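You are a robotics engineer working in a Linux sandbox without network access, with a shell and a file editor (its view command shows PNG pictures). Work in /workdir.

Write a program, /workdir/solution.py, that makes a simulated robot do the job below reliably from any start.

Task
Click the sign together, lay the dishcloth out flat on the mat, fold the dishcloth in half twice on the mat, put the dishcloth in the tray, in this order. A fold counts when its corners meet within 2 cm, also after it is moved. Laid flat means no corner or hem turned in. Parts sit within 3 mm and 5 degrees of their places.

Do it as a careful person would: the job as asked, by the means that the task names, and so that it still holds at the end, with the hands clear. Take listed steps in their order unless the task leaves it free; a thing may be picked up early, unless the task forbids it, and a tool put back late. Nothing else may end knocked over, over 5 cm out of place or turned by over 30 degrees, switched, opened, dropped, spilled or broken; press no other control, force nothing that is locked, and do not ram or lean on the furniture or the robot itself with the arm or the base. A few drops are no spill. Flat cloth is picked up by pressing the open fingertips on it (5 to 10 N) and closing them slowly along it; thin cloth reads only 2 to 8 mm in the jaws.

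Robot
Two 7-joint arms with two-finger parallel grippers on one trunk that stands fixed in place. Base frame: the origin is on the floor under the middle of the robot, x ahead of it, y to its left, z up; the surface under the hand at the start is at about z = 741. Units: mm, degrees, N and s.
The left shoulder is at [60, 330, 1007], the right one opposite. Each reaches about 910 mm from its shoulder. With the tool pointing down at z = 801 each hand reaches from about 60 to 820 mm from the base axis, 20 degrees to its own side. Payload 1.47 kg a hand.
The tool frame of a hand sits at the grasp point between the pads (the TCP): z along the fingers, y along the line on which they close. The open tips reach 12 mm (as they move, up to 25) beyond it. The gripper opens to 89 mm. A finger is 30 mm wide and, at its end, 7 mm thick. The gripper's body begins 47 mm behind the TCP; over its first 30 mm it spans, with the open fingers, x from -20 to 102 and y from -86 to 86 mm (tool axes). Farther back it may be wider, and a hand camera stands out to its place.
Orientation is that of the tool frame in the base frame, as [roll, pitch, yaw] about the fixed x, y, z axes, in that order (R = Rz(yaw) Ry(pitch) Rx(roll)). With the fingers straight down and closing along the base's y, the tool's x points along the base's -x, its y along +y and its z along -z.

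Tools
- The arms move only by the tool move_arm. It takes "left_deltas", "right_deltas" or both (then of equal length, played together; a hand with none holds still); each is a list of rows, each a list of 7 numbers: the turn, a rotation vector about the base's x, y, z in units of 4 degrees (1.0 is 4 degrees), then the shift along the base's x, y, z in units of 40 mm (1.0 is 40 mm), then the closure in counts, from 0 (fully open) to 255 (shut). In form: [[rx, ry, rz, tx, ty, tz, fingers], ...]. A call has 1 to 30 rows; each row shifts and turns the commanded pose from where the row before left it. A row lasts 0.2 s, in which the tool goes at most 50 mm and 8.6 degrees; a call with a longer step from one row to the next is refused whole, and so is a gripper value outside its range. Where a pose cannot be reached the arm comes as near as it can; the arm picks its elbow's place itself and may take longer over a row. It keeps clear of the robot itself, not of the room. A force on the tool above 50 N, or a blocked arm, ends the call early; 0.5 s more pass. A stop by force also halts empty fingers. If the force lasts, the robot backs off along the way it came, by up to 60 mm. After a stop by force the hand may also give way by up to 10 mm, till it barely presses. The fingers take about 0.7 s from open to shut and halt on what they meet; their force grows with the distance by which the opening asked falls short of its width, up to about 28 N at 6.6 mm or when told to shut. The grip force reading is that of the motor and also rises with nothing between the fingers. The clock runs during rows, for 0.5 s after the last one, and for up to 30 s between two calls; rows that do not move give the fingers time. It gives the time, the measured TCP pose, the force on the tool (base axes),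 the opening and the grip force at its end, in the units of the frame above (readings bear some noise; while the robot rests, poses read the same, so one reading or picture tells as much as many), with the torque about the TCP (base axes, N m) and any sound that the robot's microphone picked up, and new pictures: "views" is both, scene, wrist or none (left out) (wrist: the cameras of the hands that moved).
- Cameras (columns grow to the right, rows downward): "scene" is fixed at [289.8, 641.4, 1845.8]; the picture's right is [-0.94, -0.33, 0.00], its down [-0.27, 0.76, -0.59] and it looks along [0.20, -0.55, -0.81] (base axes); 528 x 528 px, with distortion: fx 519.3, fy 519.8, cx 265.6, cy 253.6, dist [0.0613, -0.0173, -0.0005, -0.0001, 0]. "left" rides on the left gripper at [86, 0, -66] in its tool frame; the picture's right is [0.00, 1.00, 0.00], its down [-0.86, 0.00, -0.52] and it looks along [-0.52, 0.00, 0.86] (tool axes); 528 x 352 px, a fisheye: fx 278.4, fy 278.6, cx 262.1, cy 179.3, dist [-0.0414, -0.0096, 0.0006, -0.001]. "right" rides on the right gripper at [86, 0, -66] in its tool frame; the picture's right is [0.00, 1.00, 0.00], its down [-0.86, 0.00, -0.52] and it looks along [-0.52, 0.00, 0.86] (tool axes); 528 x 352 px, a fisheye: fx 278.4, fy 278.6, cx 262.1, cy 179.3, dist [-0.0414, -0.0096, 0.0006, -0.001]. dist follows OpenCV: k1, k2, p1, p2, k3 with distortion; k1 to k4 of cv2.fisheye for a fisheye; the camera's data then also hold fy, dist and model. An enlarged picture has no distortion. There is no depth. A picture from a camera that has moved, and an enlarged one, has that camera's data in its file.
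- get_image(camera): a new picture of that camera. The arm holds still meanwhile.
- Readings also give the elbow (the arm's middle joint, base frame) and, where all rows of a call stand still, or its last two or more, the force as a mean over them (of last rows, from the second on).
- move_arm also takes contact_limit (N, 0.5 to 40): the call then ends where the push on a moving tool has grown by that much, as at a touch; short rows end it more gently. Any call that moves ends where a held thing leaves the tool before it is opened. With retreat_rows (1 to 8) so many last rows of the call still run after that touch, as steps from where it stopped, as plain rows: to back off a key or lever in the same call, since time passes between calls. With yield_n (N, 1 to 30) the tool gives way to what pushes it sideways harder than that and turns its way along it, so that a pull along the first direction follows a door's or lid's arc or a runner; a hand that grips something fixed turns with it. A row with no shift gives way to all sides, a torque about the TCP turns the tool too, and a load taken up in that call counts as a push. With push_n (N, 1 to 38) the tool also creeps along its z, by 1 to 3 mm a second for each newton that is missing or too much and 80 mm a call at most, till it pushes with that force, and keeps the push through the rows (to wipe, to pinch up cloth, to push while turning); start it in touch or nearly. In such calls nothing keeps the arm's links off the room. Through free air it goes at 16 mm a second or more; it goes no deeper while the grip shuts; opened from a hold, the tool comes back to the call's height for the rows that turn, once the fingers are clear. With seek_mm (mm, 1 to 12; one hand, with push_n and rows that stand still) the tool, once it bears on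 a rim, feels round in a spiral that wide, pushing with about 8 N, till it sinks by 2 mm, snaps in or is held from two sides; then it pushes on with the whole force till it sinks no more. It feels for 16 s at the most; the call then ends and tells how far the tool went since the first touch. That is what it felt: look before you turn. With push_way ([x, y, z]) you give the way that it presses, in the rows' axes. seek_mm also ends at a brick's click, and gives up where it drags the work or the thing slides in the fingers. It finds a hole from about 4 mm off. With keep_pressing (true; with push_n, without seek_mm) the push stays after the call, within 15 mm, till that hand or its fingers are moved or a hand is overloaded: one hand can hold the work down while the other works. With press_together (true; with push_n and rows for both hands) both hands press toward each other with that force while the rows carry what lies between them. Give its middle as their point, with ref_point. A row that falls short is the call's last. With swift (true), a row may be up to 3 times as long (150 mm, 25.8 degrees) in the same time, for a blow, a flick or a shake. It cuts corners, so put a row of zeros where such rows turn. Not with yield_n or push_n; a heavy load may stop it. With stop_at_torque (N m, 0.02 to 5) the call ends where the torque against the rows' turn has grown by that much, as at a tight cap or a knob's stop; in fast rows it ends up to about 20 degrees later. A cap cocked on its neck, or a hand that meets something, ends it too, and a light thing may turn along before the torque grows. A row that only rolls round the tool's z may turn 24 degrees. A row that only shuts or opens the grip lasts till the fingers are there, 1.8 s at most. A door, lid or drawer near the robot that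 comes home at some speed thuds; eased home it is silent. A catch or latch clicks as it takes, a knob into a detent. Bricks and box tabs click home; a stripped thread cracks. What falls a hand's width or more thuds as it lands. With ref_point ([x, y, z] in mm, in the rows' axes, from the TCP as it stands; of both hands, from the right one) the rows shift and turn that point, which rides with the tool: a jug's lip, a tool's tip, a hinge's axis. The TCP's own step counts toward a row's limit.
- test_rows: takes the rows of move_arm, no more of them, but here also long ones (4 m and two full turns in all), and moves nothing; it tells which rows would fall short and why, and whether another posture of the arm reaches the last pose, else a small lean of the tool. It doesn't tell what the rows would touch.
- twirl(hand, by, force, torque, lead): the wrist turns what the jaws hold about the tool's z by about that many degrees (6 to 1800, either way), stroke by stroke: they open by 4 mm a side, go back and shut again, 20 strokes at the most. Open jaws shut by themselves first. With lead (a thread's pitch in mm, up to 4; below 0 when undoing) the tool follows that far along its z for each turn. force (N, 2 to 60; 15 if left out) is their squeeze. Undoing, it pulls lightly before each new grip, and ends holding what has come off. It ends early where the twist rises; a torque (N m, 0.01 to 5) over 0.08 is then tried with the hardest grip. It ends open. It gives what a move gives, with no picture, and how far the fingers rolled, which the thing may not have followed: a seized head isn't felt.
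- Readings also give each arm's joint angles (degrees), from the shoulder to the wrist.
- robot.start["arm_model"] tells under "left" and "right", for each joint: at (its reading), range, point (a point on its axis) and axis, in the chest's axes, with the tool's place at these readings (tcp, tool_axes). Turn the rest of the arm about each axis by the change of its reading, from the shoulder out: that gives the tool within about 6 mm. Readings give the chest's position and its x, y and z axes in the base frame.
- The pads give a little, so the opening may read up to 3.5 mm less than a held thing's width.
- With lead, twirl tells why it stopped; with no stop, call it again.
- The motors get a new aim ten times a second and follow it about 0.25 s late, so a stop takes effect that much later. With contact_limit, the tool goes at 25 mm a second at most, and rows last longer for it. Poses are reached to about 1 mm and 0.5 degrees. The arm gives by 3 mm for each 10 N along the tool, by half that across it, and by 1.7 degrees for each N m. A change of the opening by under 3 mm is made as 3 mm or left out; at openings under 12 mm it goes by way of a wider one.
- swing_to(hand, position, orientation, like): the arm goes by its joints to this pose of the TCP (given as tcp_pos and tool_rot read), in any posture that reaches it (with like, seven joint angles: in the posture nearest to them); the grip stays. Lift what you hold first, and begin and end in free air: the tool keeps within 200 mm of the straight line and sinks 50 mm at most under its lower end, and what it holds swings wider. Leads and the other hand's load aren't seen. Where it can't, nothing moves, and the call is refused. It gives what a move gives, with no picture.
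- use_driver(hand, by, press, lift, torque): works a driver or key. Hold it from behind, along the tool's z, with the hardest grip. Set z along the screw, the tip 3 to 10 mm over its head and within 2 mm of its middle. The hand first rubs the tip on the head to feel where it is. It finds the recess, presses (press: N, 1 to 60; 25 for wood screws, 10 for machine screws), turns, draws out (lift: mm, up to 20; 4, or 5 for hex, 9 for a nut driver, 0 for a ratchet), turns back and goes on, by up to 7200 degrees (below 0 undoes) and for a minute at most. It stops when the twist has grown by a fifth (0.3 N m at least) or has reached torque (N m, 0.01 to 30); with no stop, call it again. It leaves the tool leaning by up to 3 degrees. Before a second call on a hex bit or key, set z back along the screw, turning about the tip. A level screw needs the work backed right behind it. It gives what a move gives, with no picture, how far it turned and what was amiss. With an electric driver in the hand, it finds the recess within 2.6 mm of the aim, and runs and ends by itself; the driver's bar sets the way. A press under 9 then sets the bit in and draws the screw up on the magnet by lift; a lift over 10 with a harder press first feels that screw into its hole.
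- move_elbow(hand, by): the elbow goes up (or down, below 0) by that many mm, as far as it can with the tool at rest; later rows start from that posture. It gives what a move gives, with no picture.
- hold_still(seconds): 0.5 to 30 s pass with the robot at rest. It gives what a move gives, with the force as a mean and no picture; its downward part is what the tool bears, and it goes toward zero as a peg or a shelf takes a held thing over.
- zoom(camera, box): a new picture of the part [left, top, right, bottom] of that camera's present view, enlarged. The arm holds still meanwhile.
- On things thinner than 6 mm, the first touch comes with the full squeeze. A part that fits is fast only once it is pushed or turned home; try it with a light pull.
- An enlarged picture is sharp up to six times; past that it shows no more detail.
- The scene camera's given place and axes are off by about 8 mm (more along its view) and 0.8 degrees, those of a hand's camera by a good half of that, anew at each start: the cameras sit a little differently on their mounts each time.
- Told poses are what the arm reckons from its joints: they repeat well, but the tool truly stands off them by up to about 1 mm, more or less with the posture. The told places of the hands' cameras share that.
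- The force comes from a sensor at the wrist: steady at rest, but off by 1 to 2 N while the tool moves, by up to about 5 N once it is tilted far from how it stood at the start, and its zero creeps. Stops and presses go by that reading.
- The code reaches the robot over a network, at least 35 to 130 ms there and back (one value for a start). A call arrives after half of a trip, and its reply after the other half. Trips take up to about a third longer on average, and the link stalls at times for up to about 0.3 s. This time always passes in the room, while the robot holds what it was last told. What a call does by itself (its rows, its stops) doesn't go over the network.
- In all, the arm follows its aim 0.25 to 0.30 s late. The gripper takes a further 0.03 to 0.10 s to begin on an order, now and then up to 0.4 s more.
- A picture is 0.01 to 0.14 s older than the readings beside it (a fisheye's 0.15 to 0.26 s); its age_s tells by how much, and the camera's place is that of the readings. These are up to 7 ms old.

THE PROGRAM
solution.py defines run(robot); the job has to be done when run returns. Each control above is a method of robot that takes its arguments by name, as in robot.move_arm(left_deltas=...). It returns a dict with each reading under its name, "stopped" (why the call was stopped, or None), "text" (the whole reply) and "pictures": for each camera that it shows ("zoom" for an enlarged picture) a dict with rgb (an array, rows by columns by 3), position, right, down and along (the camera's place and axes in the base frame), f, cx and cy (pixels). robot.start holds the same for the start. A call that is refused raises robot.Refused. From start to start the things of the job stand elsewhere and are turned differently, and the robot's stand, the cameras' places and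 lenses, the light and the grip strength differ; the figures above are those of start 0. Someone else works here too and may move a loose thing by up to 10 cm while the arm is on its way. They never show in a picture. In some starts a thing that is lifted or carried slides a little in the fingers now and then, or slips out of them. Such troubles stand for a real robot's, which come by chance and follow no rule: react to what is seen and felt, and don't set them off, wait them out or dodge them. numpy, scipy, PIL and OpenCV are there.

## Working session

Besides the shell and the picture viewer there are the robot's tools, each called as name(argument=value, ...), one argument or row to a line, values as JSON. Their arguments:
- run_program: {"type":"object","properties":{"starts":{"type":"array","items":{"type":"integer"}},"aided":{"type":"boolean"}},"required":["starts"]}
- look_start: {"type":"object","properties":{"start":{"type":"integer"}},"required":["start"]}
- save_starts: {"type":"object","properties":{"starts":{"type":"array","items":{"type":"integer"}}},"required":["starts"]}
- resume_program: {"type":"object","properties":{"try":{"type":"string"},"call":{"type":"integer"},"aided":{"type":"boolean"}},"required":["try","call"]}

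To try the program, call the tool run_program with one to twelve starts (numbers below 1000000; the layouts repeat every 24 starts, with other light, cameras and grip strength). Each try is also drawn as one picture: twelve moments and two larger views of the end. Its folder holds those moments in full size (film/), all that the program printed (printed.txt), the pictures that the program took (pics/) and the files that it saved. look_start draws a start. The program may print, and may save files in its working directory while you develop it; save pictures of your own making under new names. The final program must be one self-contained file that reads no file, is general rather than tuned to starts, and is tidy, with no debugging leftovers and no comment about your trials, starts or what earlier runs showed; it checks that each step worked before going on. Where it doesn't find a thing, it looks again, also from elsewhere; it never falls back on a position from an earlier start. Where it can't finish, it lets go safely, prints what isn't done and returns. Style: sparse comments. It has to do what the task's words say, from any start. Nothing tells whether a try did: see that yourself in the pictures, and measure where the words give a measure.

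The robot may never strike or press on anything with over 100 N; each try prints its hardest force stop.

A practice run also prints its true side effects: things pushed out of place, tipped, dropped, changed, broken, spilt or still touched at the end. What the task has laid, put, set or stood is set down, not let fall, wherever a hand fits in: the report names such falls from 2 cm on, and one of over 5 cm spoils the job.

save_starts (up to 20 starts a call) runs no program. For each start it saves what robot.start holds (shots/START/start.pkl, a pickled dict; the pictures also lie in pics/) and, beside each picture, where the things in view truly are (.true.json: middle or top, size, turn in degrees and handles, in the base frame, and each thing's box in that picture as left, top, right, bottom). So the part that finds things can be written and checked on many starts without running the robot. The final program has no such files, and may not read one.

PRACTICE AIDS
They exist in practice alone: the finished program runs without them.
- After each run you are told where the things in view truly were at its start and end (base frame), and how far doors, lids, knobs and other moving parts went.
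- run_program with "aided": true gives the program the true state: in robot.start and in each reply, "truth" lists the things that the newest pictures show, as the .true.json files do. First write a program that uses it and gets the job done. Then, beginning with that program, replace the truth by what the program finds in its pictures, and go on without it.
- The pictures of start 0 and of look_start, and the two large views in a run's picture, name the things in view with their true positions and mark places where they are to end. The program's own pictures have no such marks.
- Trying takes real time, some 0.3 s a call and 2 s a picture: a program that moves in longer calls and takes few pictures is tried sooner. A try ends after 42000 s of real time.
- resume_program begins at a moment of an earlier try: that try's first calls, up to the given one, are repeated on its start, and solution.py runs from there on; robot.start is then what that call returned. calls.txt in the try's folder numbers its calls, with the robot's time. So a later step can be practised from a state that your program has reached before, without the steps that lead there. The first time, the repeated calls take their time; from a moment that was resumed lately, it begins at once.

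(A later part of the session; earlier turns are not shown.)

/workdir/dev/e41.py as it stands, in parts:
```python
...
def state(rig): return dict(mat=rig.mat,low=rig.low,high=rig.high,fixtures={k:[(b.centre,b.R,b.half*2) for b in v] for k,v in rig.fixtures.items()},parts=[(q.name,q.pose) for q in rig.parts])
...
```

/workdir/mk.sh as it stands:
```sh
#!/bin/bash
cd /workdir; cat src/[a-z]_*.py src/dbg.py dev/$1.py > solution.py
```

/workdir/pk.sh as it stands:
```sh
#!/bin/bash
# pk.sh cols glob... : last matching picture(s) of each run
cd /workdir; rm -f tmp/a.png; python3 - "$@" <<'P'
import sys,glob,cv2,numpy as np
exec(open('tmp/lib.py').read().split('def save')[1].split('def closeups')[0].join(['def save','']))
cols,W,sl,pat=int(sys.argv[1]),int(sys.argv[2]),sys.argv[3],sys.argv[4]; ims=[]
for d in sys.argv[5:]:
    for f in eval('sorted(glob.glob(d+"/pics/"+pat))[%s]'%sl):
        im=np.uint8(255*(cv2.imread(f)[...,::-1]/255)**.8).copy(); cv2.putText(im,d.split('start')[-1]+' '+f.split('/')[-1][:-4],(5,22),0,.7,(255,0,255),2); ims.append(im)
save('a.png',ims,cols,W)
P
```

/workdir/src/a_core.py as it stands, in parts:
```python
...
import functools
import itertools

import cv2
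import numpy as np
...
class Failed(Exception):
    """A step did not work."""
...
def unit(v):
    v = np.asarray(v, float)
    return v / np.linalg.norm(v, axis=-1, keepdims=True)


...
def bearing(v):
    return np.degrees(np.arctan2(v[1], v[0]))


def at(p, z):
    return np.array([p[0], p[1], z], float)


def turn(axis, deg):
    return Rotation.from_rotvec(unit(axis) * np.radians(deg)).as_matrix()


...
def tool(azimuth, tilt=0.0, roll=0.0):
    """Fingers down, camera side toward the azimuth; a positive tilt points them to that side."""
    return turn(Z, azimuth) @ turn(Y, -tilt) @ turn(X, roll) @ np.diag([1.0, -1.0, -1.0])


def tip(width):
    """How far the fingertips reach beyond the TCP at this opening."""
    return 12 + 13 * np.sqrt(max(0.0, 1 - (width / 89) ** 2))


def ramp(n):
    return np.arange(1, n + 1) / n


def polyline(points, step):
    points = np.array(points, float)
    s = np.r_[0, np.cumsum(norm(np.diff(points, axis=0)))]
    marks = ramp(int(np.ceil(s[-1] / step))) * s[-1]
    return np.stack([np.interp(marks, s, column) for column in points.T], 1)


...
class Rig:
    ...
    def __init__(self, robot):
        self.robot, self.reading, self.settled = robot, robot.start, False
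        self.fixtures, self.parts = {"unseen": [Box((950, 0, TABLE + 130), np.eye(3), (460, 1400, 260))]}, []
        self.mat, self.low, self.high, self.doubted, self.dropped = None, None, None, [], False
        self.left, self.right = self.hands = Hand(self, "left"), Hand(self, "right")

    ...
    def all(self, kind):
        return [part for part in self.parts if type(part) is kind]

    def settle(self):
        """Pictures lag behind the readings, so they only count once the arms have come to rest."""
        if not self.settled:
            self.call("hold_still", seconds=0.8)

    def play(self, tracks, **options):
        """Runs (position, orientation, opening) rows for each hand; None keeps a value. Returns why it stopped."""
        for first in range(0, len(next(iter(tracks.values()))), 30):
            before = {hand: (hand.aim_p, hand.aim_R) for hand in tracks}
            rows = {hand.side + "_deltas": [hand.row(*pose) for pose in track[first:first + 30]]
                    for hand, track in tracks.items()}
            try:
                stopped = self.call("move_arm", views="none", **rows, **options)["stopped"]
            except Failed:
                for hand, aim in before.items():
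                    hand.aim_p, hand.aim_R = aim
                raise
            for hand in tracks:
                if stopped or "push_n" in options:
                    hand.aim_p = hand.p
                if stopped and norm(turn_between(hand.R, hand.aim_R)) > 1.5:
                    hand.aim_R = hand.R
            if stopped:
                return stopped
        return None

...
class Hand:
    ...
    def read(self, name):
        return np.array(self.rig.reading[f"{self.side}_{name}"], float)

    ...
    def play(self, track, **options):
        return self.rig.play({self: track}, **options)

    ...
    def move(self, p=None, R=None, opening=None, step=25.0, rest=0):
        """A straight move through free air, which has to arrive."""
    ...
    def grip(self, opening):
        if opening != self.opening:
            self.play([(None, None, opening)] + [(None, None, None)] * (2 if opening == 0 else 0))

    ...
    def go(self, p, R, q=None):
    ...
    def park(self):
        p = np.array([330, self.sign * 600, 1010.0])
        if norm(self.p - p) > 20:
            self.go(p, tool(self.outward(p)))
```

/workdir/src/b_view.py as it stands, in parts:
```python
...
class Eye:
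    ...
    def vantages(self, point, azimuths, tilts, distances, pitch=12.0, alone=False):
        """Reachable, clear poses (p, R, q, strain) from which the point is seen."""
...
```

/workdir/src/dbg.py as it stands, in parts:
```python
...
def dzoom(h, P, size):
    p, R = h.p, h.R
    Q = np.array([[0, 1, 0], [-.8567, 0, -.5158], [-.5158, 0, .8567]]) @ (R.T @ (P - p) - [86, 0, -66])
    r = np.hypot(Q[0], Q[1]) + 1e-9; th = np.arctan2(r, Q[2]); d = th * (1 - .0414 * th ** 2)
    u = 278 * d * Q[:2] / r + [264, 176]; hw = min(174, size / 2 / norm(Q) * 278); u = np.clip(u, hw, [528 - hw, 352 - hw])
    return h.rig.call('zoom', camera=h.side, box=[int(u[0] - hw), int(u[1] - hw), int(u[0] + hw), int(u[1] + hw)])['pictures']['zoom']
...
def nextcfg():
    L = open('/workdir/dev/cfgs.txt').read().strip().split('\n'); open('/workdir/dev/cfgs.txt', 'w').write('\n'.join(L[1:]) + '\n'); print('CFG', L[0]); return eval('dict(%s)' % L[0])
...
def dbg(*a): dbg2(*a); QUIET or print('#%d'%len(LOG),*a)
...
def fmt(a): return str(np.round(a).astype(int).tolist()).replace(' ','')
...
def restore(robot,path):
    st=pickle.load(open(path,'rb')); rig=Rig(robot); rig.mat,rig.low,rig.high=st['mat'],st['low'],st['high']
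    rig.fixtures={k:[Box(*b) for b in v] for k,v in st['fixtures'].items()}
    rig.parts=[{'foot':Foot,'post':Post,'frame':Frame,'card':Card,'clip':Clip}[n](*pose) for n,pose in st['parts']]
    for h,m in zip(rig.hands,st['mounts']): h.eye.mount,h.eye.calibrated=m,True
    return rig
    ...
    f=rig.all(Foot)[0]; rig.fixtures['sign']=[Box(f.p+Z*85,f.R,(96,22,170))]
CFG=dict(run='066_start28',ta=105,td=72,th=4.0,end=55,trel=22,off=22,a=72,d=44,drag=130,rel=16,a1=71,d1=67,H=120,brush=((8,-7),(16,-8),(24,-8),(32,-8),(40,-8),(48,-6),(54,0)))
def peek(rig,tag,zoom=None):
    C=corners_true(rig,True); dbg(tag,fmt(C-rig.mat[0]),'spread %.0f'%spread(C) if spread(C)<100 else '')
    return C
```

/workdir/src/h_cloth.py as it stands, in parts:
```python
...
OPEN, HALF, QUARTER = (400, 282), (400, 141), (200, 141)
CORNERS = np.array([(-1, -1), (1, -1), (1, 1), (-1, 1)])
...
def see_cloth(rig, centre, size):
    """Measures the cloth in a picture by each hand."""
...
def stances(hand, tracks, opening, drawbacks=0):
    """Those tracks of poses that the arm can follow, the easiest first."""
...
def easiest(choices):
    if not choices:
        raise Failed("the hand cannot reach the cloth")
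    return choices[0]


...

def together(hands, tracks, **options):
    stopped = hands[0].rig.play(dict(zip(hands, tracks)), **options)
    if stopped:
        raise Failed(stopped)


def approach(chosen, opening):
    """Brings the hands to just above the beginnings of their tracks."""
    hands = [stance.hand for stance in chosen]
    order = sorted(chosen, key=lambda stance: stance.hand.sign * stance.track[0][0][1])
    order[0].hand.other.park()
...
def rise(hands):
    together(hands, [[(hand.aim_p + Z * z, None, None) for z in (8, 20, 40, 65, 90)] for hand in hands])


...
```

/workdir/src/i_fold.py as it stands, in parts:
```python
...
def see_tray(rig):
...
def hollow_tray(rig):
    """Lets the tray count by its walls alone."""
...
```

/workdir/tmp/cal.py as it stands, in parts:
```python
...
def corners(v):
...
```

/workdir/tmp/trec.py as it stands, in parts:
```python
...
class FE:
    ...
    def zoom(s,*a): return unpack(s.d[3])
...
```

resume_program(
  try="066_start33",
  call=133,
  aided=true,
)

```text
start 33: the program ran to its end; ended at 408 s after 102 calls; force stops 0; side effects: none; picture: runs/089_start33/film.png
truly, at the start (base frame, mm): card frame middle [617.0, -348.0, 769.0], turned 26.0 degrees; offer card middle [626.0, 85.0, 778.0], turned -78.0 degrees; header clip middle [719.0, 137.0, 755.0], turned -104.0 degrees; sign post middle [661.0, -264.0, 749.0], turned -124.0 degrees; sign post middle [740.0, -372.0, 749.0], turned -28.0 degrees; dishcloth middle [470.0, 277.0, 741.0], its own corners [[259.0, 416.0, 741.0], [270.0, 134.0, 741.0], [672.0, 145.0, 741.0], [661.0, 426.0, 741.0]], 100% lying open; mat top [440.0, -150.0, 741.0], turned -90.0 degrees; show tray top [560.0, -562.0, 744.0], turned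 -90.0 degrees; tray middle [560.0, -562.0, 771.0], turned -90.0 degrees
truly, at the end (base frame, mm): card frame middle [617.0, -348.0, 769.0], turned 26.0 degrees; offer card middle [626.0, 85.0, 778.0], turned -78.0 degrees; header clip middle [719.0, 137.0, 755.0], turned -104.0 degrees; sign post middle [661.0, -264.0, 749.0], turned -124.0 degrees; sign post middle [740.0, -372.0, 749.0], turned -28.0 degrees; dishcloth middle [574.0, -570.0, 751.0], its own corners [[669.0, -639.0, 745.0], [654.0, -655.0, 745.0], [657.0, -638.0, 750.0], [656.0, -642.0, 749.0]], 26% lying open; mat top [440.0, -150.0, 741.0], turned -90.0 degrees; show tray top [560.0, -562.0, 744.0], turned -90.0 degrees; tray middle [560.0, -562.0, 771.0], turned -90.0 degrees; stock carton middle [870.0, -670.0, 795.0], turned -90.0 degrees
CFG run='066_start33',stage='flat'
#13 FLAT shear [8.7 2.7] seen [13.8  8.1]
#21 pinch [2.3, 2.3]
#36 strip match 0.95 area 1.00 yaw 88.5 true [[-48,-205,2],[-45,-196,1],[-32,202,1],[-37,197,3]] err [[1,1],[4,10],[4,-1],[-1,-6]]
#46 scoop 8.3 6.5
#52 dragged [[-50,-78,2],[-46,-70,1],[-13,313,38],[-18,313,47]] 
#52 rest 90.0 0.91 [-52,-78,0] aim [23,-6,41]
#76 quarter match 0.99 area 1.06 yaw 88.5 true [[-49,-70,2],[-45,-62,1],[-49,-53,6],[-55,-58,4]] err [[7,-2],[11,6],[7,15],[1,10]]
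#77 folded [[-49,-70,2],[-45,-62,1],[-49,-53,6],[-55,-58,4]] spread 17
#88 scoop 7.5 6.8
#91 laid 5.2
#101 tray match 0.38 area 0.42 yaw -12.5 true [[229,-491,4],[214,-507,4],[217,-490,9],[216,-494,8]] err [[9,19],[-6,3],[-3,20],[-4,16]]
#102 done [[229,-491,4],[214,-507,4],[217,-490,9],[216,-494,8]] spread 22
```

```bash
cd /workdir; ./pk.sh 2 1200 ":" "*_zoom.png" runs/089_start33; grep -n "" runs/089_start33/calls.txt | tail -5; cat runs/089_start33/log.txt | grep lever
```

```text
231:231 404.6 s swing_to
232:232 405.9 s hold_still
233:233 406.0 s get_image
234:234 407.2 s zoom
235:235 407.8 s get_image
#43 lever 7.1 roll 1.55 [477.4  34.3 764. ]
#83 lever 16.2 roll 2.63 [ 492.7 -182.1  757.8]
#84 lever 14.1 roll 2.25 [ 492.9 -182.1  757.9]
#85 lever 5.9 roll 1.94 [ 492.9 -182.3  757.8]
```

View /workdir/tmp/a.png

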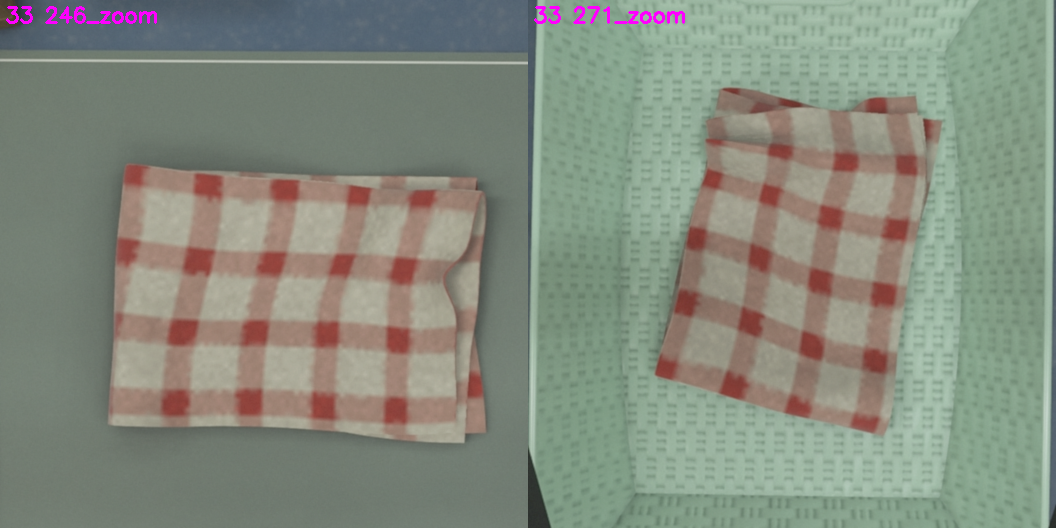

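```bash
cd /workdir; for r in runs/06[7-9]* runs/07* runs/08[0-2]*; do echo "== $r"; cut -c1-210 $r/printed.txt | grep -v "strip match" | head -9; done
```

```text
== runs/067_start28
CFG run='066_start28',td=50
#13 start [[22,-58,2],[24,-52,3],[26,-66,6],[28,-57,12]] spread 14
Traceback (most recent call last):
  File "solution.py", line 1870, in run
    put_away(rig,q)
== runs/068_start28
CFG run='066_start28',td=64,ta=50
#13 start [[22,-58,2],[24,-52,3],[26,-66,6],[28,-57,12]] spread 14
Traceback (most recent call last):
  File "solution.py", line 1870, in run
    put_away(rig,q)
== runs/069_start28
CFG run='066_start28',td=40,ta=45
#13 start [[22,-58,2],[24,-52,3],[26,-66,6],[28,-57,12]] spread 14
Traceback (most recent call last):
  File "solution.py", line 1870, in run
    put_away(rig,q)
== runs/070_start28
CFG run='066_start28',td=50
#13 start [[22,-58,2],[24,-52,3],[26,-66,6],[28,-57,12]] spread 14
#19 scoop 13.4
#21 up 12.8
#22 hang 12.8
#23 hang [[18,61,23],[14,56,37],[-5,41,25],[8,35,50]] spread 39
#25 over [[-147,-485,56],[-186,-462,56],[-202,-454,42],[-207,-469,77]] spread 66
#27 laid [[-53,-475,5],[-48,-458,6],[-64,-458,5],[-38,-474,13]] spread 32
#35 done [[-50,-476,5],[-47,-458,6],[-63,-459,5],[-38,-474,13]] spread 30
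== runs/071_start33
CFG run='066_start33'
#14 start [[3,-208,2],[5,-198,3],[17,200,2],[18,195,1]] 
#21 lever 10.2 roll 2.44 [406.5  42.2 765.8] [-2.7  2.2 11.1]
#22 lever 11.3 roll 2.26 [406.5  42.2 765.8] [-2.6  2.1 11.1]
#23 lever 10.5 roll 2.04 [406.5  42.2 765.8] [-2.6  2.1 11. ]
#24 lever 4.0 roll 1.85 [406.8  41.8 765.7] [-2.8  2.3 10.7]
#26 w 33.3 tipz 741.9 lever 5.5 [-0.8  3.8 10. ]
#28 w 23.9 tipz 742.3 lever -5.4 [ 1.2  4.5 10.3]
#30 w 16.9 tipz 742.1 lever -5.9 [ 1.4  2.7 10.1]
== runs/072_start33
CFG run='066_start33',d=50,steps=1,look=False
#14 start [[3,-208,2],[5,-198,3],[17,200,2],[18,195,1]] 
#21 lever 18.0 roll 1.76 [405.9  33.1 763. ] [-3.7  1.1 11.3]
#22 lever 16.6 roll 1.31 [405.9  33.  763. ] [-3.5  0.7 11. ]
#23 lever 5.8 roll 0.92 [406.1  32.1 762.8] [-2.3  0.4 10. ]
#24 w 5.7 tipz 742.5 lever -2.5 [ 2.   1.5 10.6]
#28 up [[4,-188,2],[7,-177,3],[14,163,88],[12,165,83]] 
== runs/073_start33
CFG run='066_start33',d=42,steps=1,look=False
#14 start [[3,-208,2],[5,-198,3],[17,200,2],[18,195,1]] 
#21 lever 8.5 roll 2.01 [406.1  37.1 764.6] [-3.   2.4 11. ]
#22 lever 8.5 roll 1.89 [406.1  37.1 764.6] [-3.   2.5 10.9]
#23 lever 10.4 roll 1.77 [406.1  37.1 764.6] [-3.1  2.4 11. ]
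#24 lever 7.5 roll 1.58 [406.1  37.1 764.6] [-2.8  2.2 10.5]
#25 w 6.8 tipz 741.9 lever -6.7 [ 0.   2.9 10.7]
#29 up [[4,-190,2],[6,-181,3],[10,165,97],[5,158,88]] 
== runs/074_start28
CFG run='066_start28',td=56,ta=50,th=4.5,tdt=2
#13 start [[22,-58,2],[24,-52,3],[26,-66,6],[28,-57,12]] spread 14
#19 scoop 8.0
#21 up 3.8
#22 hang 3.8
#23 hang [[26,25,199],[28,24,218],[18,19,212],[16,29,235]] spread 38
#25 over [[-179,-381,218],[-177,-379,238],[-175,-388,230],[-179,-393,253]] spread 37
#27 laid [[116,-392,10],[117,-389,29],[119,-398,21],[117,-404,45]] spread 37
#36 done [[121,-392,6],[142,-396,6],[152,-396,7],[154,-400,18]] spread 36
== runs/075_start28
CFG run='066_start28',td=72,ta=50,th=4.5,tdt=2
#13 start [[22,-58,2],[24,-52,3],[26,-66,6],[28,-57,12]] spread 14
#20 scoop 8.0
#22 up 6.4
#23 hang 6.4
#24 hang [[21,40,183],[20,41,192],[22,34,188],[20,40,218]] spread 35
#26 over [[-176,-387,203],[-177,-388,213],[-174,-384,211],[-177,-387,236]] spread 33
#28 laid [[121,-396,13],[119,-398,23],[122,-394,21],[118,-397,46]] spread 33
#37 done [[150,-403,4],[144,-395,15],[153,-394,6],[153,-393,18]] spread 17
== runs/076_start28
CFG run='066_start28',d=72,a=35
#13 start [[22,-58,2],[24,-52,3],[26,-66,6],[28,-57,12]] spread 14
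#18 lever 11.9 roll 2.96 [ 436.  -183.9  758. ] [-3.3 -0.8  9.8]
#19 lever 14.9 roll 2.73 [ 436.  -183.7  757.9] [-2.8 -1.5 11. ]
#20 lever 1.2 roll 2.38 [ 436.  -183.4  757.9] [-2.8 -0.5  9.3]
#21 lever 1.0 roll 2.51 [ 436.  -183.4  757.9] [-2.8 -0.6  9.5]
#22 lever 6.7 roll 2.65 [ 435.9 -183.3  758. ] [-3.5 -0.3 11.2]
#24 w 65.6 tipz 741.5 lever 19.3 [ 0.3 -4.5 11.2]
#26 w 48.6 tipz 743.0 lever 14.3 [ 1.5 -4.6 10.1]
== runs/077_start28
CFG ta=105
#13 start [[22,-58,2],[24,-52,3],[26,-66,6],[28,-57,12]] spread 14
#21 scoop 8.3
#23 up 7.0
#24 hang 7.0
#27 laid [[156,-371,11],[149,-368,15],[155,-374,12],[156,-377,25]] spread 15
#36 done [[165,-351,4],[160,-346,6],[173,-345,9],[171,-342,10]] spread 13
== runs/078_start28
CFG ta=70,td=78,shut=11,tn=6,wait=3
#13 start [[22,-58,2],[24,-52,3],[26,-66,6],[28,-57,12]] spread 14
#21 scoop 13.4
#23 up 12.5
#24 hang 12.5
#27 laid [[-174,-371,15],[-217,-408,0],[35,-330,20],[126,-378,53]] 
#36 done [[-172,-374,19],[-214,-411,0],[41,-330,19],[170,-397,4]] 
== runs/079_start28
CFG ta=95,td=62,shut=11
#13 start [[22,-58,2],[24,-52,3],[26,-66,6],[28,-57,12]] spread 14
#20 scoop 12.5
#22 up 10.9
#23 hang 10.9
#26 laid [[-77,-324,25],[-40,-357,4],[149,-374,4],[148,-378,11]] 
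#35 done [[-77,-324,25],[-40,-357,4],[153,-360,4],[154,-355,6]] 
== runs/080_start33
CFG run='066_start33'
#23 scoop 8.1 6.5
#29 dragged [[16,-83,2],[18,-74,3],[20,294,53],[18,299,47]] 
#29 rest 86.5 0.9 [18,-84,0] aim [-37,-18,14]
#53 quarter match 0.97 area 1.04 yaw 86.5 true [[16,-75,2],[18,-66,3],[11,-81,5],[14,-60,15]] err [[-3,8],[-1,17],[-8,2],[-5,23]]
#54 folded [[16,-75,2],[18,-66,3],[11,-81,5],[14,-60,15]] spread 23
#64 scoop 8.1 7.5
#67 laid 6.8
#78 tray match 0.44 area 0.46 yaw 0.0 true [[226,-343,4],[230,-345,5],[238,-354,8],[227,-347,10]] err [[-19,-1],[-15,-3],[-7,-12],[-18,-5]]
== runs/081_start33
CFG run='066_start33',short=1,a=110,a1=110,d=40,d1=48
#24 scoop 9.1 9.6
#30 dragged [[-13,-82,2],[-10,-73,3],[-6,323,2],[3,319,0]] 
#30 rest 82.5 0.83 [-11,-83,0] aim [-113,-13,14]
#34 folded [[-11,-73,2],[-8,-64,3],[-42,9,21],[-70,34,5]] 
== runs/082_start33
CFG run='066_start33',short=1,a=85,a1=85,d=42,d1=52,t1=30,rel=18
#23 scoop 8.3 7.3
#29 dragged [[10,-78,2],[12,-69,3],[18,311,51],[16,312,44]] 
#29 rest 86.0 0.87 [13,-80,0] aim [-68,-14,18]
#33 folded [[12,-71,2],[14,-61,3],[-2,-89,3],[2,-76,8]] spread 32
```

```bash
cd /workdir; sed -n '208,212p' runs/089_start33/calls.txt; cat > dev/e51.py <<'E'
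def run(robot):
    c=CFG; c.update(d0=24,n=12,crel=14,phi=25,ex=85,ey=55); c.update(nextcfg()); rig=restore(robot,'/workdir/runs/%s/state.pkl'%CFG['run'])
    q=see_cloth(rig,rig.mat[0]+X*35,QUARTER); peek(rig,'start'); rig.left.park()
    hand=rig.right; inward=unit(q.R@(1,-1,0)); p=q.corners[3]+inward*c['d0']+Z*(tip(89)+1)
    hang=235-c['d0']
    with hollow_tray(rig) as tray:
        spin=bearing(tray.R[:,0])-bearing(-q.R[:,0])
        ahead=turn(Z,-c['phi'])@tray.R[:,0]; end=at(tray.centre,744)+tray.R@(c['ex'],-c['ey'],0)
        path=polyline([(-260,hang+80),(-200,hang+20),(-170,hang-15),(-90,hang-100),(0,c['crel'])],14)
        stance=easiest(stances(hand,[[(p,tool(bearing(inward)+s))]*15+[(end+ahead*d+Z*(z+25),tool(bearing(inward)+s+spin)) for d,z in path] for s in (0,180)],89))
    approach([stance],89)
    together([hand],[[(None,None,None)]*6],push_n=c['n']); idle=hand.torque; dbg('down',hand.p,hand.force,hand.torque)
    dzoom(hand,hand.p,220)
    together([hand],[[(None,None,89*(1-t)) for t in ramp(14)]+[(None,None,0)]*4],push_n=c['n']); dbg('shut',hand.width,hand.p)
    rig.settle(); dzoom(hand,hand.p,220); peek(rig,'shut')
    start=hand.aim_p
    together([hand],[[(start+Z*z+inward*d,None,None) for d,z in polyline([(0,0),(60,hang+20)],16)]]); dbg('up',hand.width); peek(rig,'hang')
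    if c.get('look'):
        P=hand.p-Z*110; v=rig.left.eye.vantages(P,(-60,-30,0),(70,85,100),(330,),0); v.sort(key=lambda s:s[3]); rig.left.go(*v[0][:3]); rig.left.eye.zoom(P,330); rig.left.park()
    hand.move(*stance.track[15],step=22,rest=4)
    together([hand],[[(p,R,None) for p,R in stance.track[16:]]]); dbg('laid',hand.width); peek(rig,'laid')
    together([hand],[[(None,None,w) for w in (20,35,50,65,80,80)]]); rise([hand])
    see_tray(rig); t=rig.fixtures['tray'][0]; rig.right.eye.zoom(at(t.centre,745),300); peek(rig,'done')
E
./mk.sh e51; echo "run='066_start33',look=1" > dev/cfgs.txt
```

```text
208 360.1 s hold_still
209 360.1 s get_image
210 360.7 s get_image
211 360.7 s zoom
212 361.8 s move_arm
```

resume_program(
  try="089_start33",
  call=210,
  aided=true,
)

```text
start 33: the program ran to its end; ended at 448 s after 50 calls; force stops 0; side effects: none; picture: runs/090_start33/film.png
truly, at the start (base frame, mm): card frame middle [617.0, -348.0, 769.0], turned 26.0 degrees; offer card middle [626.0, 85.0, 778.0], turned -78.0 degrees; header clip middle [719.0, 137.0, 755.0], turned -104.0 degrees; sign post middle [661.0, -264.0, 749.0], turned -124.0 degrees; sign post middle [740.0, -372.0, 749.0], turned -28.0 degrees; dishcloth middle [470.0, 277.0, 741.0], its own corners [[259.0, 416.0, 741.0], [270.0, 134.0, 741.0], [672.0, 145.0, 741.0], [661.0, 426.0, 741.0]], 100% lying open; mat top [440.0, -150.0, 741.0], turned -90.0 degrees; show tray top [560.0, -562.0, 744.0], turned -90.0 degrees; tray middle [560.0, -562.0, 771.0], turned -90.0 degrees
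truly, at the end (base frame, mm): card frame middle [617.0, -348.0, 769.0], turned 26.0 degrees; offer card middle [626.0, 85.0, 778.0], turned -78.0 degrees; header clip middle [719.0, 137.0, 755.0], turned -104.0 degrees; sign post middle [661.0, -264.0, 749.0], turned -124.0 degrees; sign post middle [740.0, -372.0, 749.0], turned -28.0 degrees; dishcloth middle [564.0, -556.0, 756.0], its own corners [[658.0, -619.0, 754.0], [649.0, -612.0, 745.0], [652.0, -622.0, 769.0], [651.0, -621.0, 764.0]], 25% lying open; mat top [440.0, -150.0, 741.0], turned -90.0 degrees; show tray top [560.0, -562.0, 744.0], turned -90.0 degrees; tray middle [560.0, -562.0, 771.0], turned -90.0 degrees; stock carton middle [870.0, -670.0, 795.0], turned -90.0 degrees
CFG run='066_start33',look=1
#15 start [[-49,-70,2],[-45,-62,1],[-49,-53,6],[-55,-58,4]] spread 17
#18 down [ 402.7 -200.9  753.3] [-5.  -2.3 10.9] [ 0.09  0.01 -0.01]
#20 shut 7.5 [ 403.7 -199.2  765.9]
#23 shut [[-42,-60,4],[-42,-53,1],[-43,-55,25],[-39,-54,9]] spread 24
#24 up 4.4
#25 hang [[-2,-21,230],[3,-13,223],[-1,-17,250],[2,-15,235]] spread 28
#38 laid 3.9
#39 laid [[211,-474,21],[203,-469,14],[208,-474,43],[206,-472,27]] spread 30
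#50 done [[218,-471,13],[209,-464,4],[212,-474,28],[211,-473,23]] spread 26
```

```bash
cd /workdir; ./pk.sh 4 1700 ":" "*_zoom.png" runs/090_start33
```

```text
(no output)
```

View /workdir/tmp/a.png

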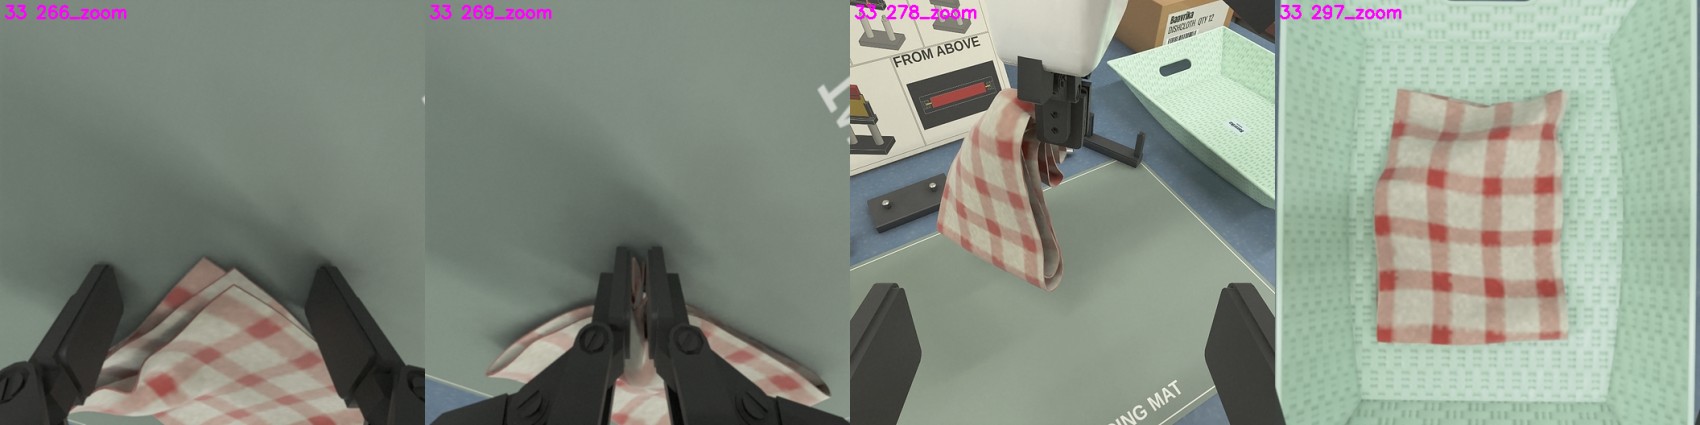

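```bash
cd /workdir; sed -n '246,252p' runs/090_start33/calls.txt; cat > dev/e52.py <<'E'
def run(robot):
    c=CFG; c.update(nextcfg()); rig=restore(robot,'/workdir/runs/%s/state.pkl'%CFG['run'])
    hand=rig.right; R=hand.aim_R; inward=unit(at(R[:,0],0)); inward*=-np.sign(inward[0]); p=at(hand.p,744)
    dbg('p',p-rig.mat[0],inward); peek(rig,'start')
    for w,d,n in c['pats']:
        hand.grip(w); hand.move(p+inward*d+Z*(tip(w)+45),R); hand.move(p+inward*d+Z*(tip(w)+14),step=8)
        together([hand],[[(None,None,None)]*8],push_n=n); dbg('pat',hand.p[2]-tip(w)-744,hand.force)
        hand.move(hand.aim_p+Z*45,step=10); peek(rig,'patted')
    dzoom(hand,p,200)
E
./mk.sh e52; echo "run='066_start33',pats=[(0,-5,8),(0,-5,20),(14,-5,20)]" > dev/cfgs.txt
```

```text
246 426.4 s move_arm
247 428.1 s move_arm
248 434.0 s move_arm
249 434.1 s get_image
250 436.9 s move_arm
251 438.5 s move_arm
252 439.5 s move_arm
```

resume_program(
  try="090_start33",
  call=251,
  aided=true,
)

```text
start 33: the program ran to its end; ended at 465 s after 24 calls; force stops 0; side effects: none; picture: runs/091_start33/film.png
truly, at the start (base frame, mm): card frame middle [617.0, -348.0, 769.0], turned 26.0 degrees; offer card middle [626.0, 85.0, 778.0], turned -78.0 degrees; header clip middle [719.0, 137.0, 755.0], turned -104.0 degrees; sign post middle [661.0, -264.0, 749.0], turned -124.0 degrees; sign post middle [740.0, -372.0, 749.0], turned -28.0 degrees; dishcloth middle [470.0, 277.0, 741.0], its own corners [[259.0, 416.0, 741.0], [270.0, 134.0, 741.0], [672.0, 145.0, 741.0], [661.0, 426.0, 741.0]], 100% lying open; mat top [440.0, -150.0, 741.0], turned -90.0 degrees; show tray top [560.0, -562.0, 744.0], turned -90.0 degrees; tray middle [560.0,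 -562.0, 771.0], turned -90.0 degrees
truly, at the end (base frame, mm): card frame middle [617.0, -348.0, 769.0], turned 26.0 degrees; offer card middle [626.0, 85.0, 778.0], turned -78.0 degrees; header clip middle [719.0, 137.0, 755.0], turned -104.0 degrees; sign post middle [661.0, -264.0, 749.0], turned -124.0 degrees; sign post middle [740.0, -372.0, 749.0], turned -28.0 degrees; dishcloth middle [567.0, -561.0, 755.0], its own corners [[666.0, -621.0, 745.0], [647.0, -597.0, 745.0], [655.0, -628.0, 748.0], [658.0, -626.0, 747.0]], 26% lying open; mat top [440.0, -150.0, 741.0], turned -90.0 degrees; show tray top [560.0, -562.0, 744.0], turned -90.0 degrees; tray middle [560.0, -562.0, 772.0], turned -90.0 degrees; stock carton middle [870.0, -670.0, 795.0], turned -90.0 degrees
CFG run='066_start33',pats=[(0,-5,8),(0,-5,20),(14,-5,20)]
#2 p [ 202.8 -466.9    3. ] [-0.71  0.71 -0.  ]
#3 start [[218,-471,13],[209,-464,4],[212,-474,28],[211,-473,23]] spread 26
#7 pat 4.399999999999977 [-1.4  0.8  8.1]
#10 patted [[224,-468,4],[205,-446,4],[213,-476,8],[214,-475,6]] spread 31
#13 pat 3.8999999999999773 [-3.5  2.5 19.7]
#16 patted [[225,-471,4],[205,-448,4],[213,-478,7],[216,-477,5]] spread 31
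#20 pat 5.16184574122417 [-3.3  2.5 20.4]
#23 patted [[226,-473,4],[207,-449,4],[215,-480,7],[218,-478,6]] spread 32
```

```bash
cd /workdir; python3 - <<'P'
s=open('dev/e51.py').read()
s=s.replace("inward=unit(q.R@(1,-1,0)); p=q.corners[3]+","k=c.get('k',3); sg=-CORNERS[k][1]; inward=unit(q.R@(1,sg,0)); p=q.corners[k]+")
s=s.replace("turn(Z,-c['phi'])","turn(Z,sg*c['phi'])").replace("-c['ey']","sg*c['ey']")
s=s.replace("[(None,None,89*(1-t)) for t in ramp(14)]+[(None,None,0)]*4","[(None,None,89*(1-t)+c.get('shut',0)*t) for t in ramp(14)]+[(None,None,None)]*4")
s=s.replace("    dzoom(hand,hand.p,220)\n","")
open('dev/e51.py','w').write(s)
P
./mk.sh e51; echo "run='066_start33',look=1,k=0" > dev/cfgs.txt
```

```text
(no output)
```

resume_program(
  try="089_start33",
  call=210,
  aided=true,
)

```text
start 33: the program ran to its end; ended at 438 s after 45 calls; force stops 0; side effects: none; picture: runs/092_start33/film.png
truly, at the start (base frame, mm): card frame middle [617.0, -348.0, 769.0], turned 26.0 degrees; offer card middle [626.0, 85.0, 778.0], turned -78.0 degrees; header clip middle [719.0, 137.0, 755.0], turned -104.0 degrees; sign post middle [661.0, -264.0, 749.0], turned -124.0 degrees; sign post middle [740.0, -372.0, 749.0], turned -28.0 degrees; dishcloth middle [470.0, 277.0, 741.0], its own corners [[259.0, 416.0, 741.0], [270.0, 134.0, 741.0], [672.0, 145.0, 741.0], [661.0, 426.0, 741.0]], 100% lying open; mat top [440.0, -150.0, 741.0], turned -90.0 degrees; show tray top [560.0, -562.0, 744.0], turned -90.0 degrees; tray middle [560.0, -562.0, 771.0], turned -90.0 degrees
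truly, at the end (base frame, mm): card frame middle [617.0, -348.0, 769.0], turned 26.0 degrees; offer card middle [626.0, 85.0, 778.0], turned -78.0 degrees; header clip middle [719.0, 137.0, 755.0], turned -104.0 degrees; sign post middle [661.0, -264.0, 749.0], turned -124.0 degrees; sign post middle [740.0, -372.0, 749.0], turned -28.0 degrees; dishcloth middle [557.0, -551.0, 755.0], its own corners [[561.0, -525.0, 747.0], [561.0, -546.0, 745.0], [595.0, -559.0, 745.0], [571.0, -546.0, 745.0]], 23% lying open; mat top [440.0, -150.0, 741.0], turned -90.0 degrees; show tray top [560.0, -562.0, 744.0], turned -90.0 degrees; tray middle [560.0, -562.0, 771.0], turned -90.0 degrees; stock carton middle [870.0, -670.0, 795.0], turned -90.0 degrees
CFG run='066_start33',look=1,k=0
#15 start [[-49,-70,2],[-45,-62,1],[-49,-53,6],[-55,-58,4]] spread 17
#18 down [ 519.7 -200.2  753.2] [-4.9 -1.  12.5] [0.   0.21 0.  ]
#19 shut 6.8 [ 520.3 -201.6  766.2]
#22 shut [[-33,-74,2],[-27,-66,1],[-44,-49,25],[-40,-54,28]] spread 36
#23 up 3.6
#24 hang [[37,-45,143],[37,-26,115],[-79,12,199],[9,-40,146]] 
#33 laid 3.6
#34 laid [[120,-377,7],[121,-398,4],[155,-411,4],[131,-398,4]] spread 49
#45 done [[121,-377,6],[121,-398,4],[155,-411,4],[131,-398,4]] spread 48
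```

```bash
cd /workdir; ./pk.sh 3 1300 ":" "*_zoom.png" runs/092_start33
```

```text
(no output)
```

View /workdir/tmp/a.png

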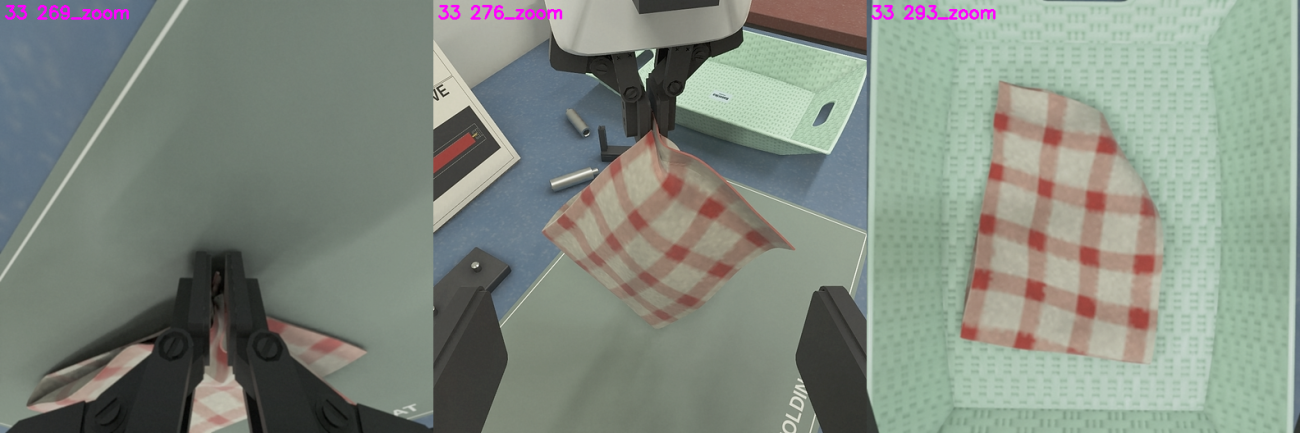

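```bash
cd /workdir; python3 - <<'P'
s=open('dev/e51.py').read()
s=s.replace("together([hand],[[(None,None,w) for w in (20,35,50,65,80,80)]])","together([hand],[[(None,None,w) for w in c.get('ws',(20,35,50,65,80,80))]])")
s=s.replace("    q=see_cloth(rig,rig.mat[0]+X*35,QUARTER); peek","    q=see_cloth(rig,rig.mat[0]+X*35,QUARTER); dbg('seen',fmt(q.corners[3]-rig.mat[0])); peek")
s=s.replace("see_tray(rig); t=rig.fixtures['tray'][0]; rig.right.eye.zoom(at(t.centre,745),300); peek(rig,'done')","C=peek(rig,'done'); P=C.mean(0); v=hand.eye.vantages(P,(-40,-20,0,20),(45,55,65),(230,),0); v.sort(key=lambda s:s[3]); hand.go(*v[0][:3]); hand.eye.zoom(P,150)")
open('dev/e51.py','w').write(s)
P
./mk.sh e51; cat > dev/cfgs.txt <<'E'
run='066_start33',crel=42,ws=(70,70,70,70),ex=75,ey=50
run='066_start33',crel=25,shut=5,ws=(70,70,70,70),d0=27
E
```

```text
(no output)
```

resume_program(
  try="089_start33",
  call=210,
  aided=true,
)

```text
start 33: the program crashed; ended at 388 s after 19 calls; force stops 0; side effects: show towel is still touched; picture: runs/093_start33/film.png
truly, at the start (base frame, mm): card frame middle [617.0, -348.0, 769.0], turned 26.0 degrees; offer card middle [626.0, 85.0, 778.0], turned -78.0 degrees; header clip middle [719.0, 137.0, 755.0], turned -104.0 degrees; sign post middle [661.0, -264.0, 749.0], turned -124.0 degrees; sign post middle [740.0, -372.0, 749.0], turned -28.0 degrees; dishcloth middle [470.0, 277.0, 741.0], its own corners [[259.0, 416.0, 741.0], [270.0, 134.0, 741.0], [672.0, 145.0, 741.0], [661.0, 426.0, 741.0]], 100% lying open; mat top [440.0, -150.0, 741.0], turned -90.0 degrees; show tray top [560.0, -562.0, 744.0], turned -90.0 degrees; tray middle [560.0, -562.0, 771.0], turned -90.0 degrees
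truly, at the end (base frame, mm): card frame middle [617.0, -348.0, 769.0], turned 26.0 degrees; offer card middle [626.0, 85.0, 778.0], turned -78.0 degrees; header clip middle [719.0, 137.0, 755.0], turned -104.0 degrees; sign post middle [661.0, -264.0, 749.0], turned -124.0 degrees; sign post middle [740.0, -372.0, 749.0], turned -28.0 degrees; dishcloth middle [461.0, -116.0, 745.0], its own corners [[392.0, -219.0, 743.0], [396.0, -210.0, 742.0], [394.0, -203.0, 747.0], [389.0, -208.0, 745.0]], 28% lying open; mat top [440.0, -150.0, 741.0], turned -90.0 degrees; show tray top [560.0, -562.0, 744.0], turned -90.0 degrees; sign foot middle [665.0, -50.0, 752.0], turned -90.0 degrees; card block middle [625.0, 85.0, 750.0], turned -78.0 degrees; tray middle [560.0, -562.0, 771.0], turned -90.0 degrees
CFG run='066_start33',crel=42,ws=(70,70,70,70),ex=75,ey=50
#14 seen [-56,-69,0]
#15 start [[-49,-70,2],[-45,-62,1],[-49,-53,6],[-55,-58,4]] spread 17
#18 down [ 402.3 -201.1  753.2] [-4.8 -2.  10.8] [ 0.04 -0.01 -0.03]
Traceback (most recent call last):
  File "solution.py", line 1926, in run
    together([hand],[[(None,None,89*(1-t)+c.get('shut',0)*t) for t in ramp(14)]+[(None,None,None)]*4],push_n=c['n']); dbg('shut',hand.width,hand.p)
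    ~~~~~~~~^^^^^^^^^^^^^^^^^^^^^^^^^^^^^^^^^^^^^^^^^^^^^^^^^^^^^^^^^^^^^^^^^^^^^^^^^^^^^^^^^^^^^^^^^^^^^^^^^^^^^^^^
  File "solution.py", line 1586, in together
    raise Failed(stopped)
<run_path>.Failed: stopped in row 3 (right hand): the held thing left the tool; the commanded pose is now the measured one
```

resume_program(
  try="089_start33",
  call=210,
  aided=true,
)

```text
start 33: the program ran to its end; ended at 424 s after 37 calls; force stops 0; side effects: none; picture: runs/094_start33/film.png
truly, at the start (base frame, mm): card frame middle [617.0, -348.0, 769.0], turned 26.0 degrees; offer card middle [626.0, 85.0, 778.0], turned -78.0 degrees; header clip middle [719.0, 137.0, 755.0], turned -104.0 degrees; sign post middle [661.0, -264.0, 749.0], turned -124.0 degrees; sign post middle [740.0, -372.0, 749.0], turned -28.0 degrees; dishcloth middle [470.0, 277.0, 741.0], its own corners [[259.0, 416.0, 741.0], [270.0, 134.0, 741.0], [672.0, 145.0, 741.0], [661.0, 426.0, 741.0]], 100% lying open; mat top [440.0, -150.0, 741.0], turned -90.0 degrees; show tray top [560.0, -562.0, 744.0], turned -90.0 degrees; tray middle [560.0, -562.0, 771.0], turned -90.0 degrees
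truly, at the end (base frame, mm): card frame middle [617.0, -348.0, 769.0], turned 26.0 degrees; offer card middle [626.0, 85.0, 778.0], turned -78.0 degrees; header clip middle [719.0, 137.0, 755.0], turned -104.0 degrees; sign post middle [661.0, -264.0, 749.0], turned -124.0 degrees; sign post middle [740.0, -372.0, 749.0], turned -28.0 degrees; dishcloth middle [572.0, -554.0, 757.0], its own corners [[675.0, -614.0, 760.0], [667.0, -592.0, 745.0], [665.0, -614.0, 769.0], [671.0, -609.0, 767.0]], 22% lying open; mat top [440.0, -150.0, 741.0], turned -90.0 degrees; show tray top [560.0, -562.0, 744.0], turned -90.0 degrees; tray middle [560.0, -562.0, 771.0], turned -90.0 degrees; stock carton middle [870.0, -670.0, 795.0], turned -90.0 degrees
CFG run='066_start33',crel=25,shut=5,ws=(70,70,70,70),d0=27
#14 seen [-56,-67,0]
#15 start [[-49,-70,2],[-45,-62,1],[-49,-53,6],[-55,-58,4]] spread 17
#18 down [ 404.7 -197.3  753.3] [-4.1 -2.4 10.7] [0.08 0.2  0.03]
#19 shut 7.5 [ 406.1 -196.   765.9]
#22 shut [[-44,-61,19],[-36,-52,1],[-42,-52,35],[-43,-54,22]] spread 35
#23 up 5.2
#24 hang [[-3,-21,242],[6,-12,224],[1,-13,259],[-1,-15,241]] spread 35
#27 laid 4.7
#28 laid [[215,-478,46],[206,-470,29],[207,-474,64],[208,-476,46]] spread 35
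#31 done [[235,-466,19],[227,-444,4],[225,-466,28],[231,-461,26]] spread 33
```

```bash
cd /workdir; ./pk.sh 4 1600 ":" "*_zoom.png" runs/093_start33 runs/094_start33
```

```text
(no output)
```

View /workdir/tmp/a.png

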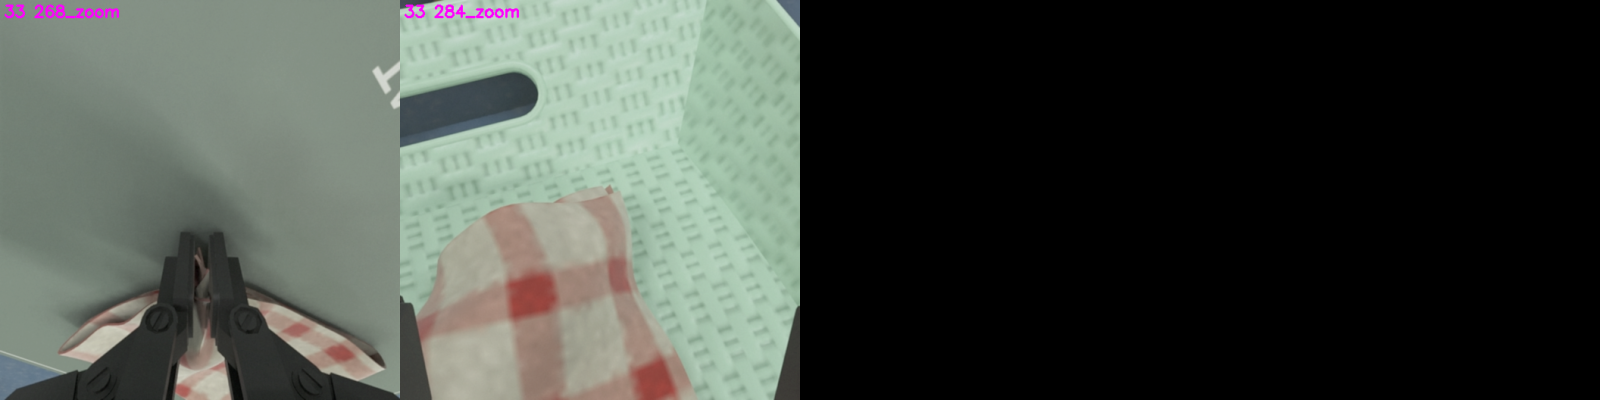

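```bash
cd /workdir; python3 - <<'P'
s=open('src/h_cloth.py').read()
s=s.replace('''def together(hands, tracks, **options):
    stopped = hands[0].rig.play(dict(zip(hands, tracks)), **options)
    if stopped:
        raise Failed(stopped)
''','''def together(hands, tracks, **options):
    """Plays the tracks to their ends; cloth that merely brushes past open fingers is no reason to stop."""
    rig = hands[0].rig
    while tracks[0]:
        stopped = rig.play(dict(zip(hands, tracks)), **options)
        if stopped and ("left the tool" not in stopped or all(track[0][2] is None and hand.opening == 0
                                                              for hand, track in zip(hands, tracks))):
            raise Failed(stopped)
        tracks = [track[rig.rows_played:] for track in tracks]
''')
open('src/h_cloth.py','w').write(s)
s=open('src/a_core.py').read()
s=s.replace('''            for hand in tracks:
                if stopped or "push_n" in options:''','''            self.rows_played = first + next((int(n) for n in re.findall(r"in row (\\d+)", stopped or "")), 30)
            for hand in tracks:
                if stopped or "push_n" in options:''')
s=s.replace("import itertools\n","import itertools\nimport re\n")
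s=s.replace("self.robot, self.reading, self.settled = robot, robot.start, False","self.robot, self.reading, self.settled, self.rows_played = robot, robot.start, False, 0")
open('src/a_core.py','w').write(s)
s=open('src/dbg.py').read()
s=s.replace("ta=105,td=72","ta=70,td=74").replace("off=22","off=0").replace("d1=67","d1=62")
open('src/dbg.py','w').write(s)
P
./mk.sh e48; cat > dev/cfgs.txt <<'E'
run='066_start33',stage='quarter'
run='066_start35',stage='flat'
run='066_start28',stage='flat'
E
```

```text
(no output)
```

resume_program(
  try="089_start33",
  call=210,
  aided=true,
)

```text
start 33: the program ran to its end; ended at 439 s after 48 calls; force stops 0; side effects: none; picture: runs/095_start33/film.png
truly, at the start (base frame, mm): card frame middle [617.0, -348.0, 769.0], turned 26.0 degrees; offer card middle [626.0, 85.0, 778.0], turned -78.0 degrees; header clip middle [719.0, 137.0, 755.0], turned -104.0 degrees; sign post middle [661.0, -264.0, 749.0], turned -124.0 degrees; sign post middle [740.0, -372.0, 749.0], turned -28.0 degrees; dishcloth middle [470.0, 277.0, 741.0], its own corners [[259.0, 416.0, 741.0], [270.0, 134.0, 741.0], [672.0, 145.0, 741.0], [661.0, 426.0, 741.0]], 100% lying open; mat top [440.0, -150.0, 741.0], turned -90.0 degrees; show tray top [560.0, -562.0, 744.0], turned -90.0 degrees; tray middle [560.0, -562.0, 771.0], turned -90.0 degrees
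truly, at the end (base frame, mm): card frame middle [617.0, -348.0, 769.0], turned 26.0 degrees; offer card middle [626.0, 85.0, 778.0], turned -78.0 degrees; header clip middle [719.0, 137.0, 755.0], turned -104.0 degrees; sign post middle [661.0, -264.0, 749.0], turned -124.0 degrees; sign post middle [740.0, -372.0, 749.0], turned -28.0 degrees; dishcloth middle [582.0, -564.0, 752.0], its own corners [[676.0, -618.0, 745.0], [669.0, -623.0, 745.0], [664.0, -627.0, 767.0], [664.0, -619.0, 760.0]], 25% lying open; mat top [440.0, -150.0, 741.0], turned -90.0 degrees; show tray top [560.0, -562.0, 744.0], turned -90.0 degrees; tray middle [560.0, -562.0, 771.0], turned -90.0 degrees; stock carton middle [870.0, -670.0, 795.0], turned -90.0 degrees
CFG run='066_start33',stage='quarter'
#20 quarter match 1.00 area 1.05 yaw 87.5 true [[-49,-70,2],[-45,-62,1],[-49,-53,6],[-55,-58,4]] err [[7,-1],[11,7],[7,16],[1,11]]
#21 folded [[-49,-70,2],[-45,-62,1],[-49,-53,6],[-55,-58,4]] spread 17
#34 scoop 7.5 6.8
#37 laid 6.5
#47 tray match 0.43 area 0.46 yaw -5.0 true [[236,-470,4],[229,-475,4],[224,-479,26],[224,-471,19]] err [[-5,23],[-12,18],[-17,14],[-17,22]]
#48 done [[236,-470,4],[229,-475,4],[224,-479,26],[224,-471,19]] spread 27
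```

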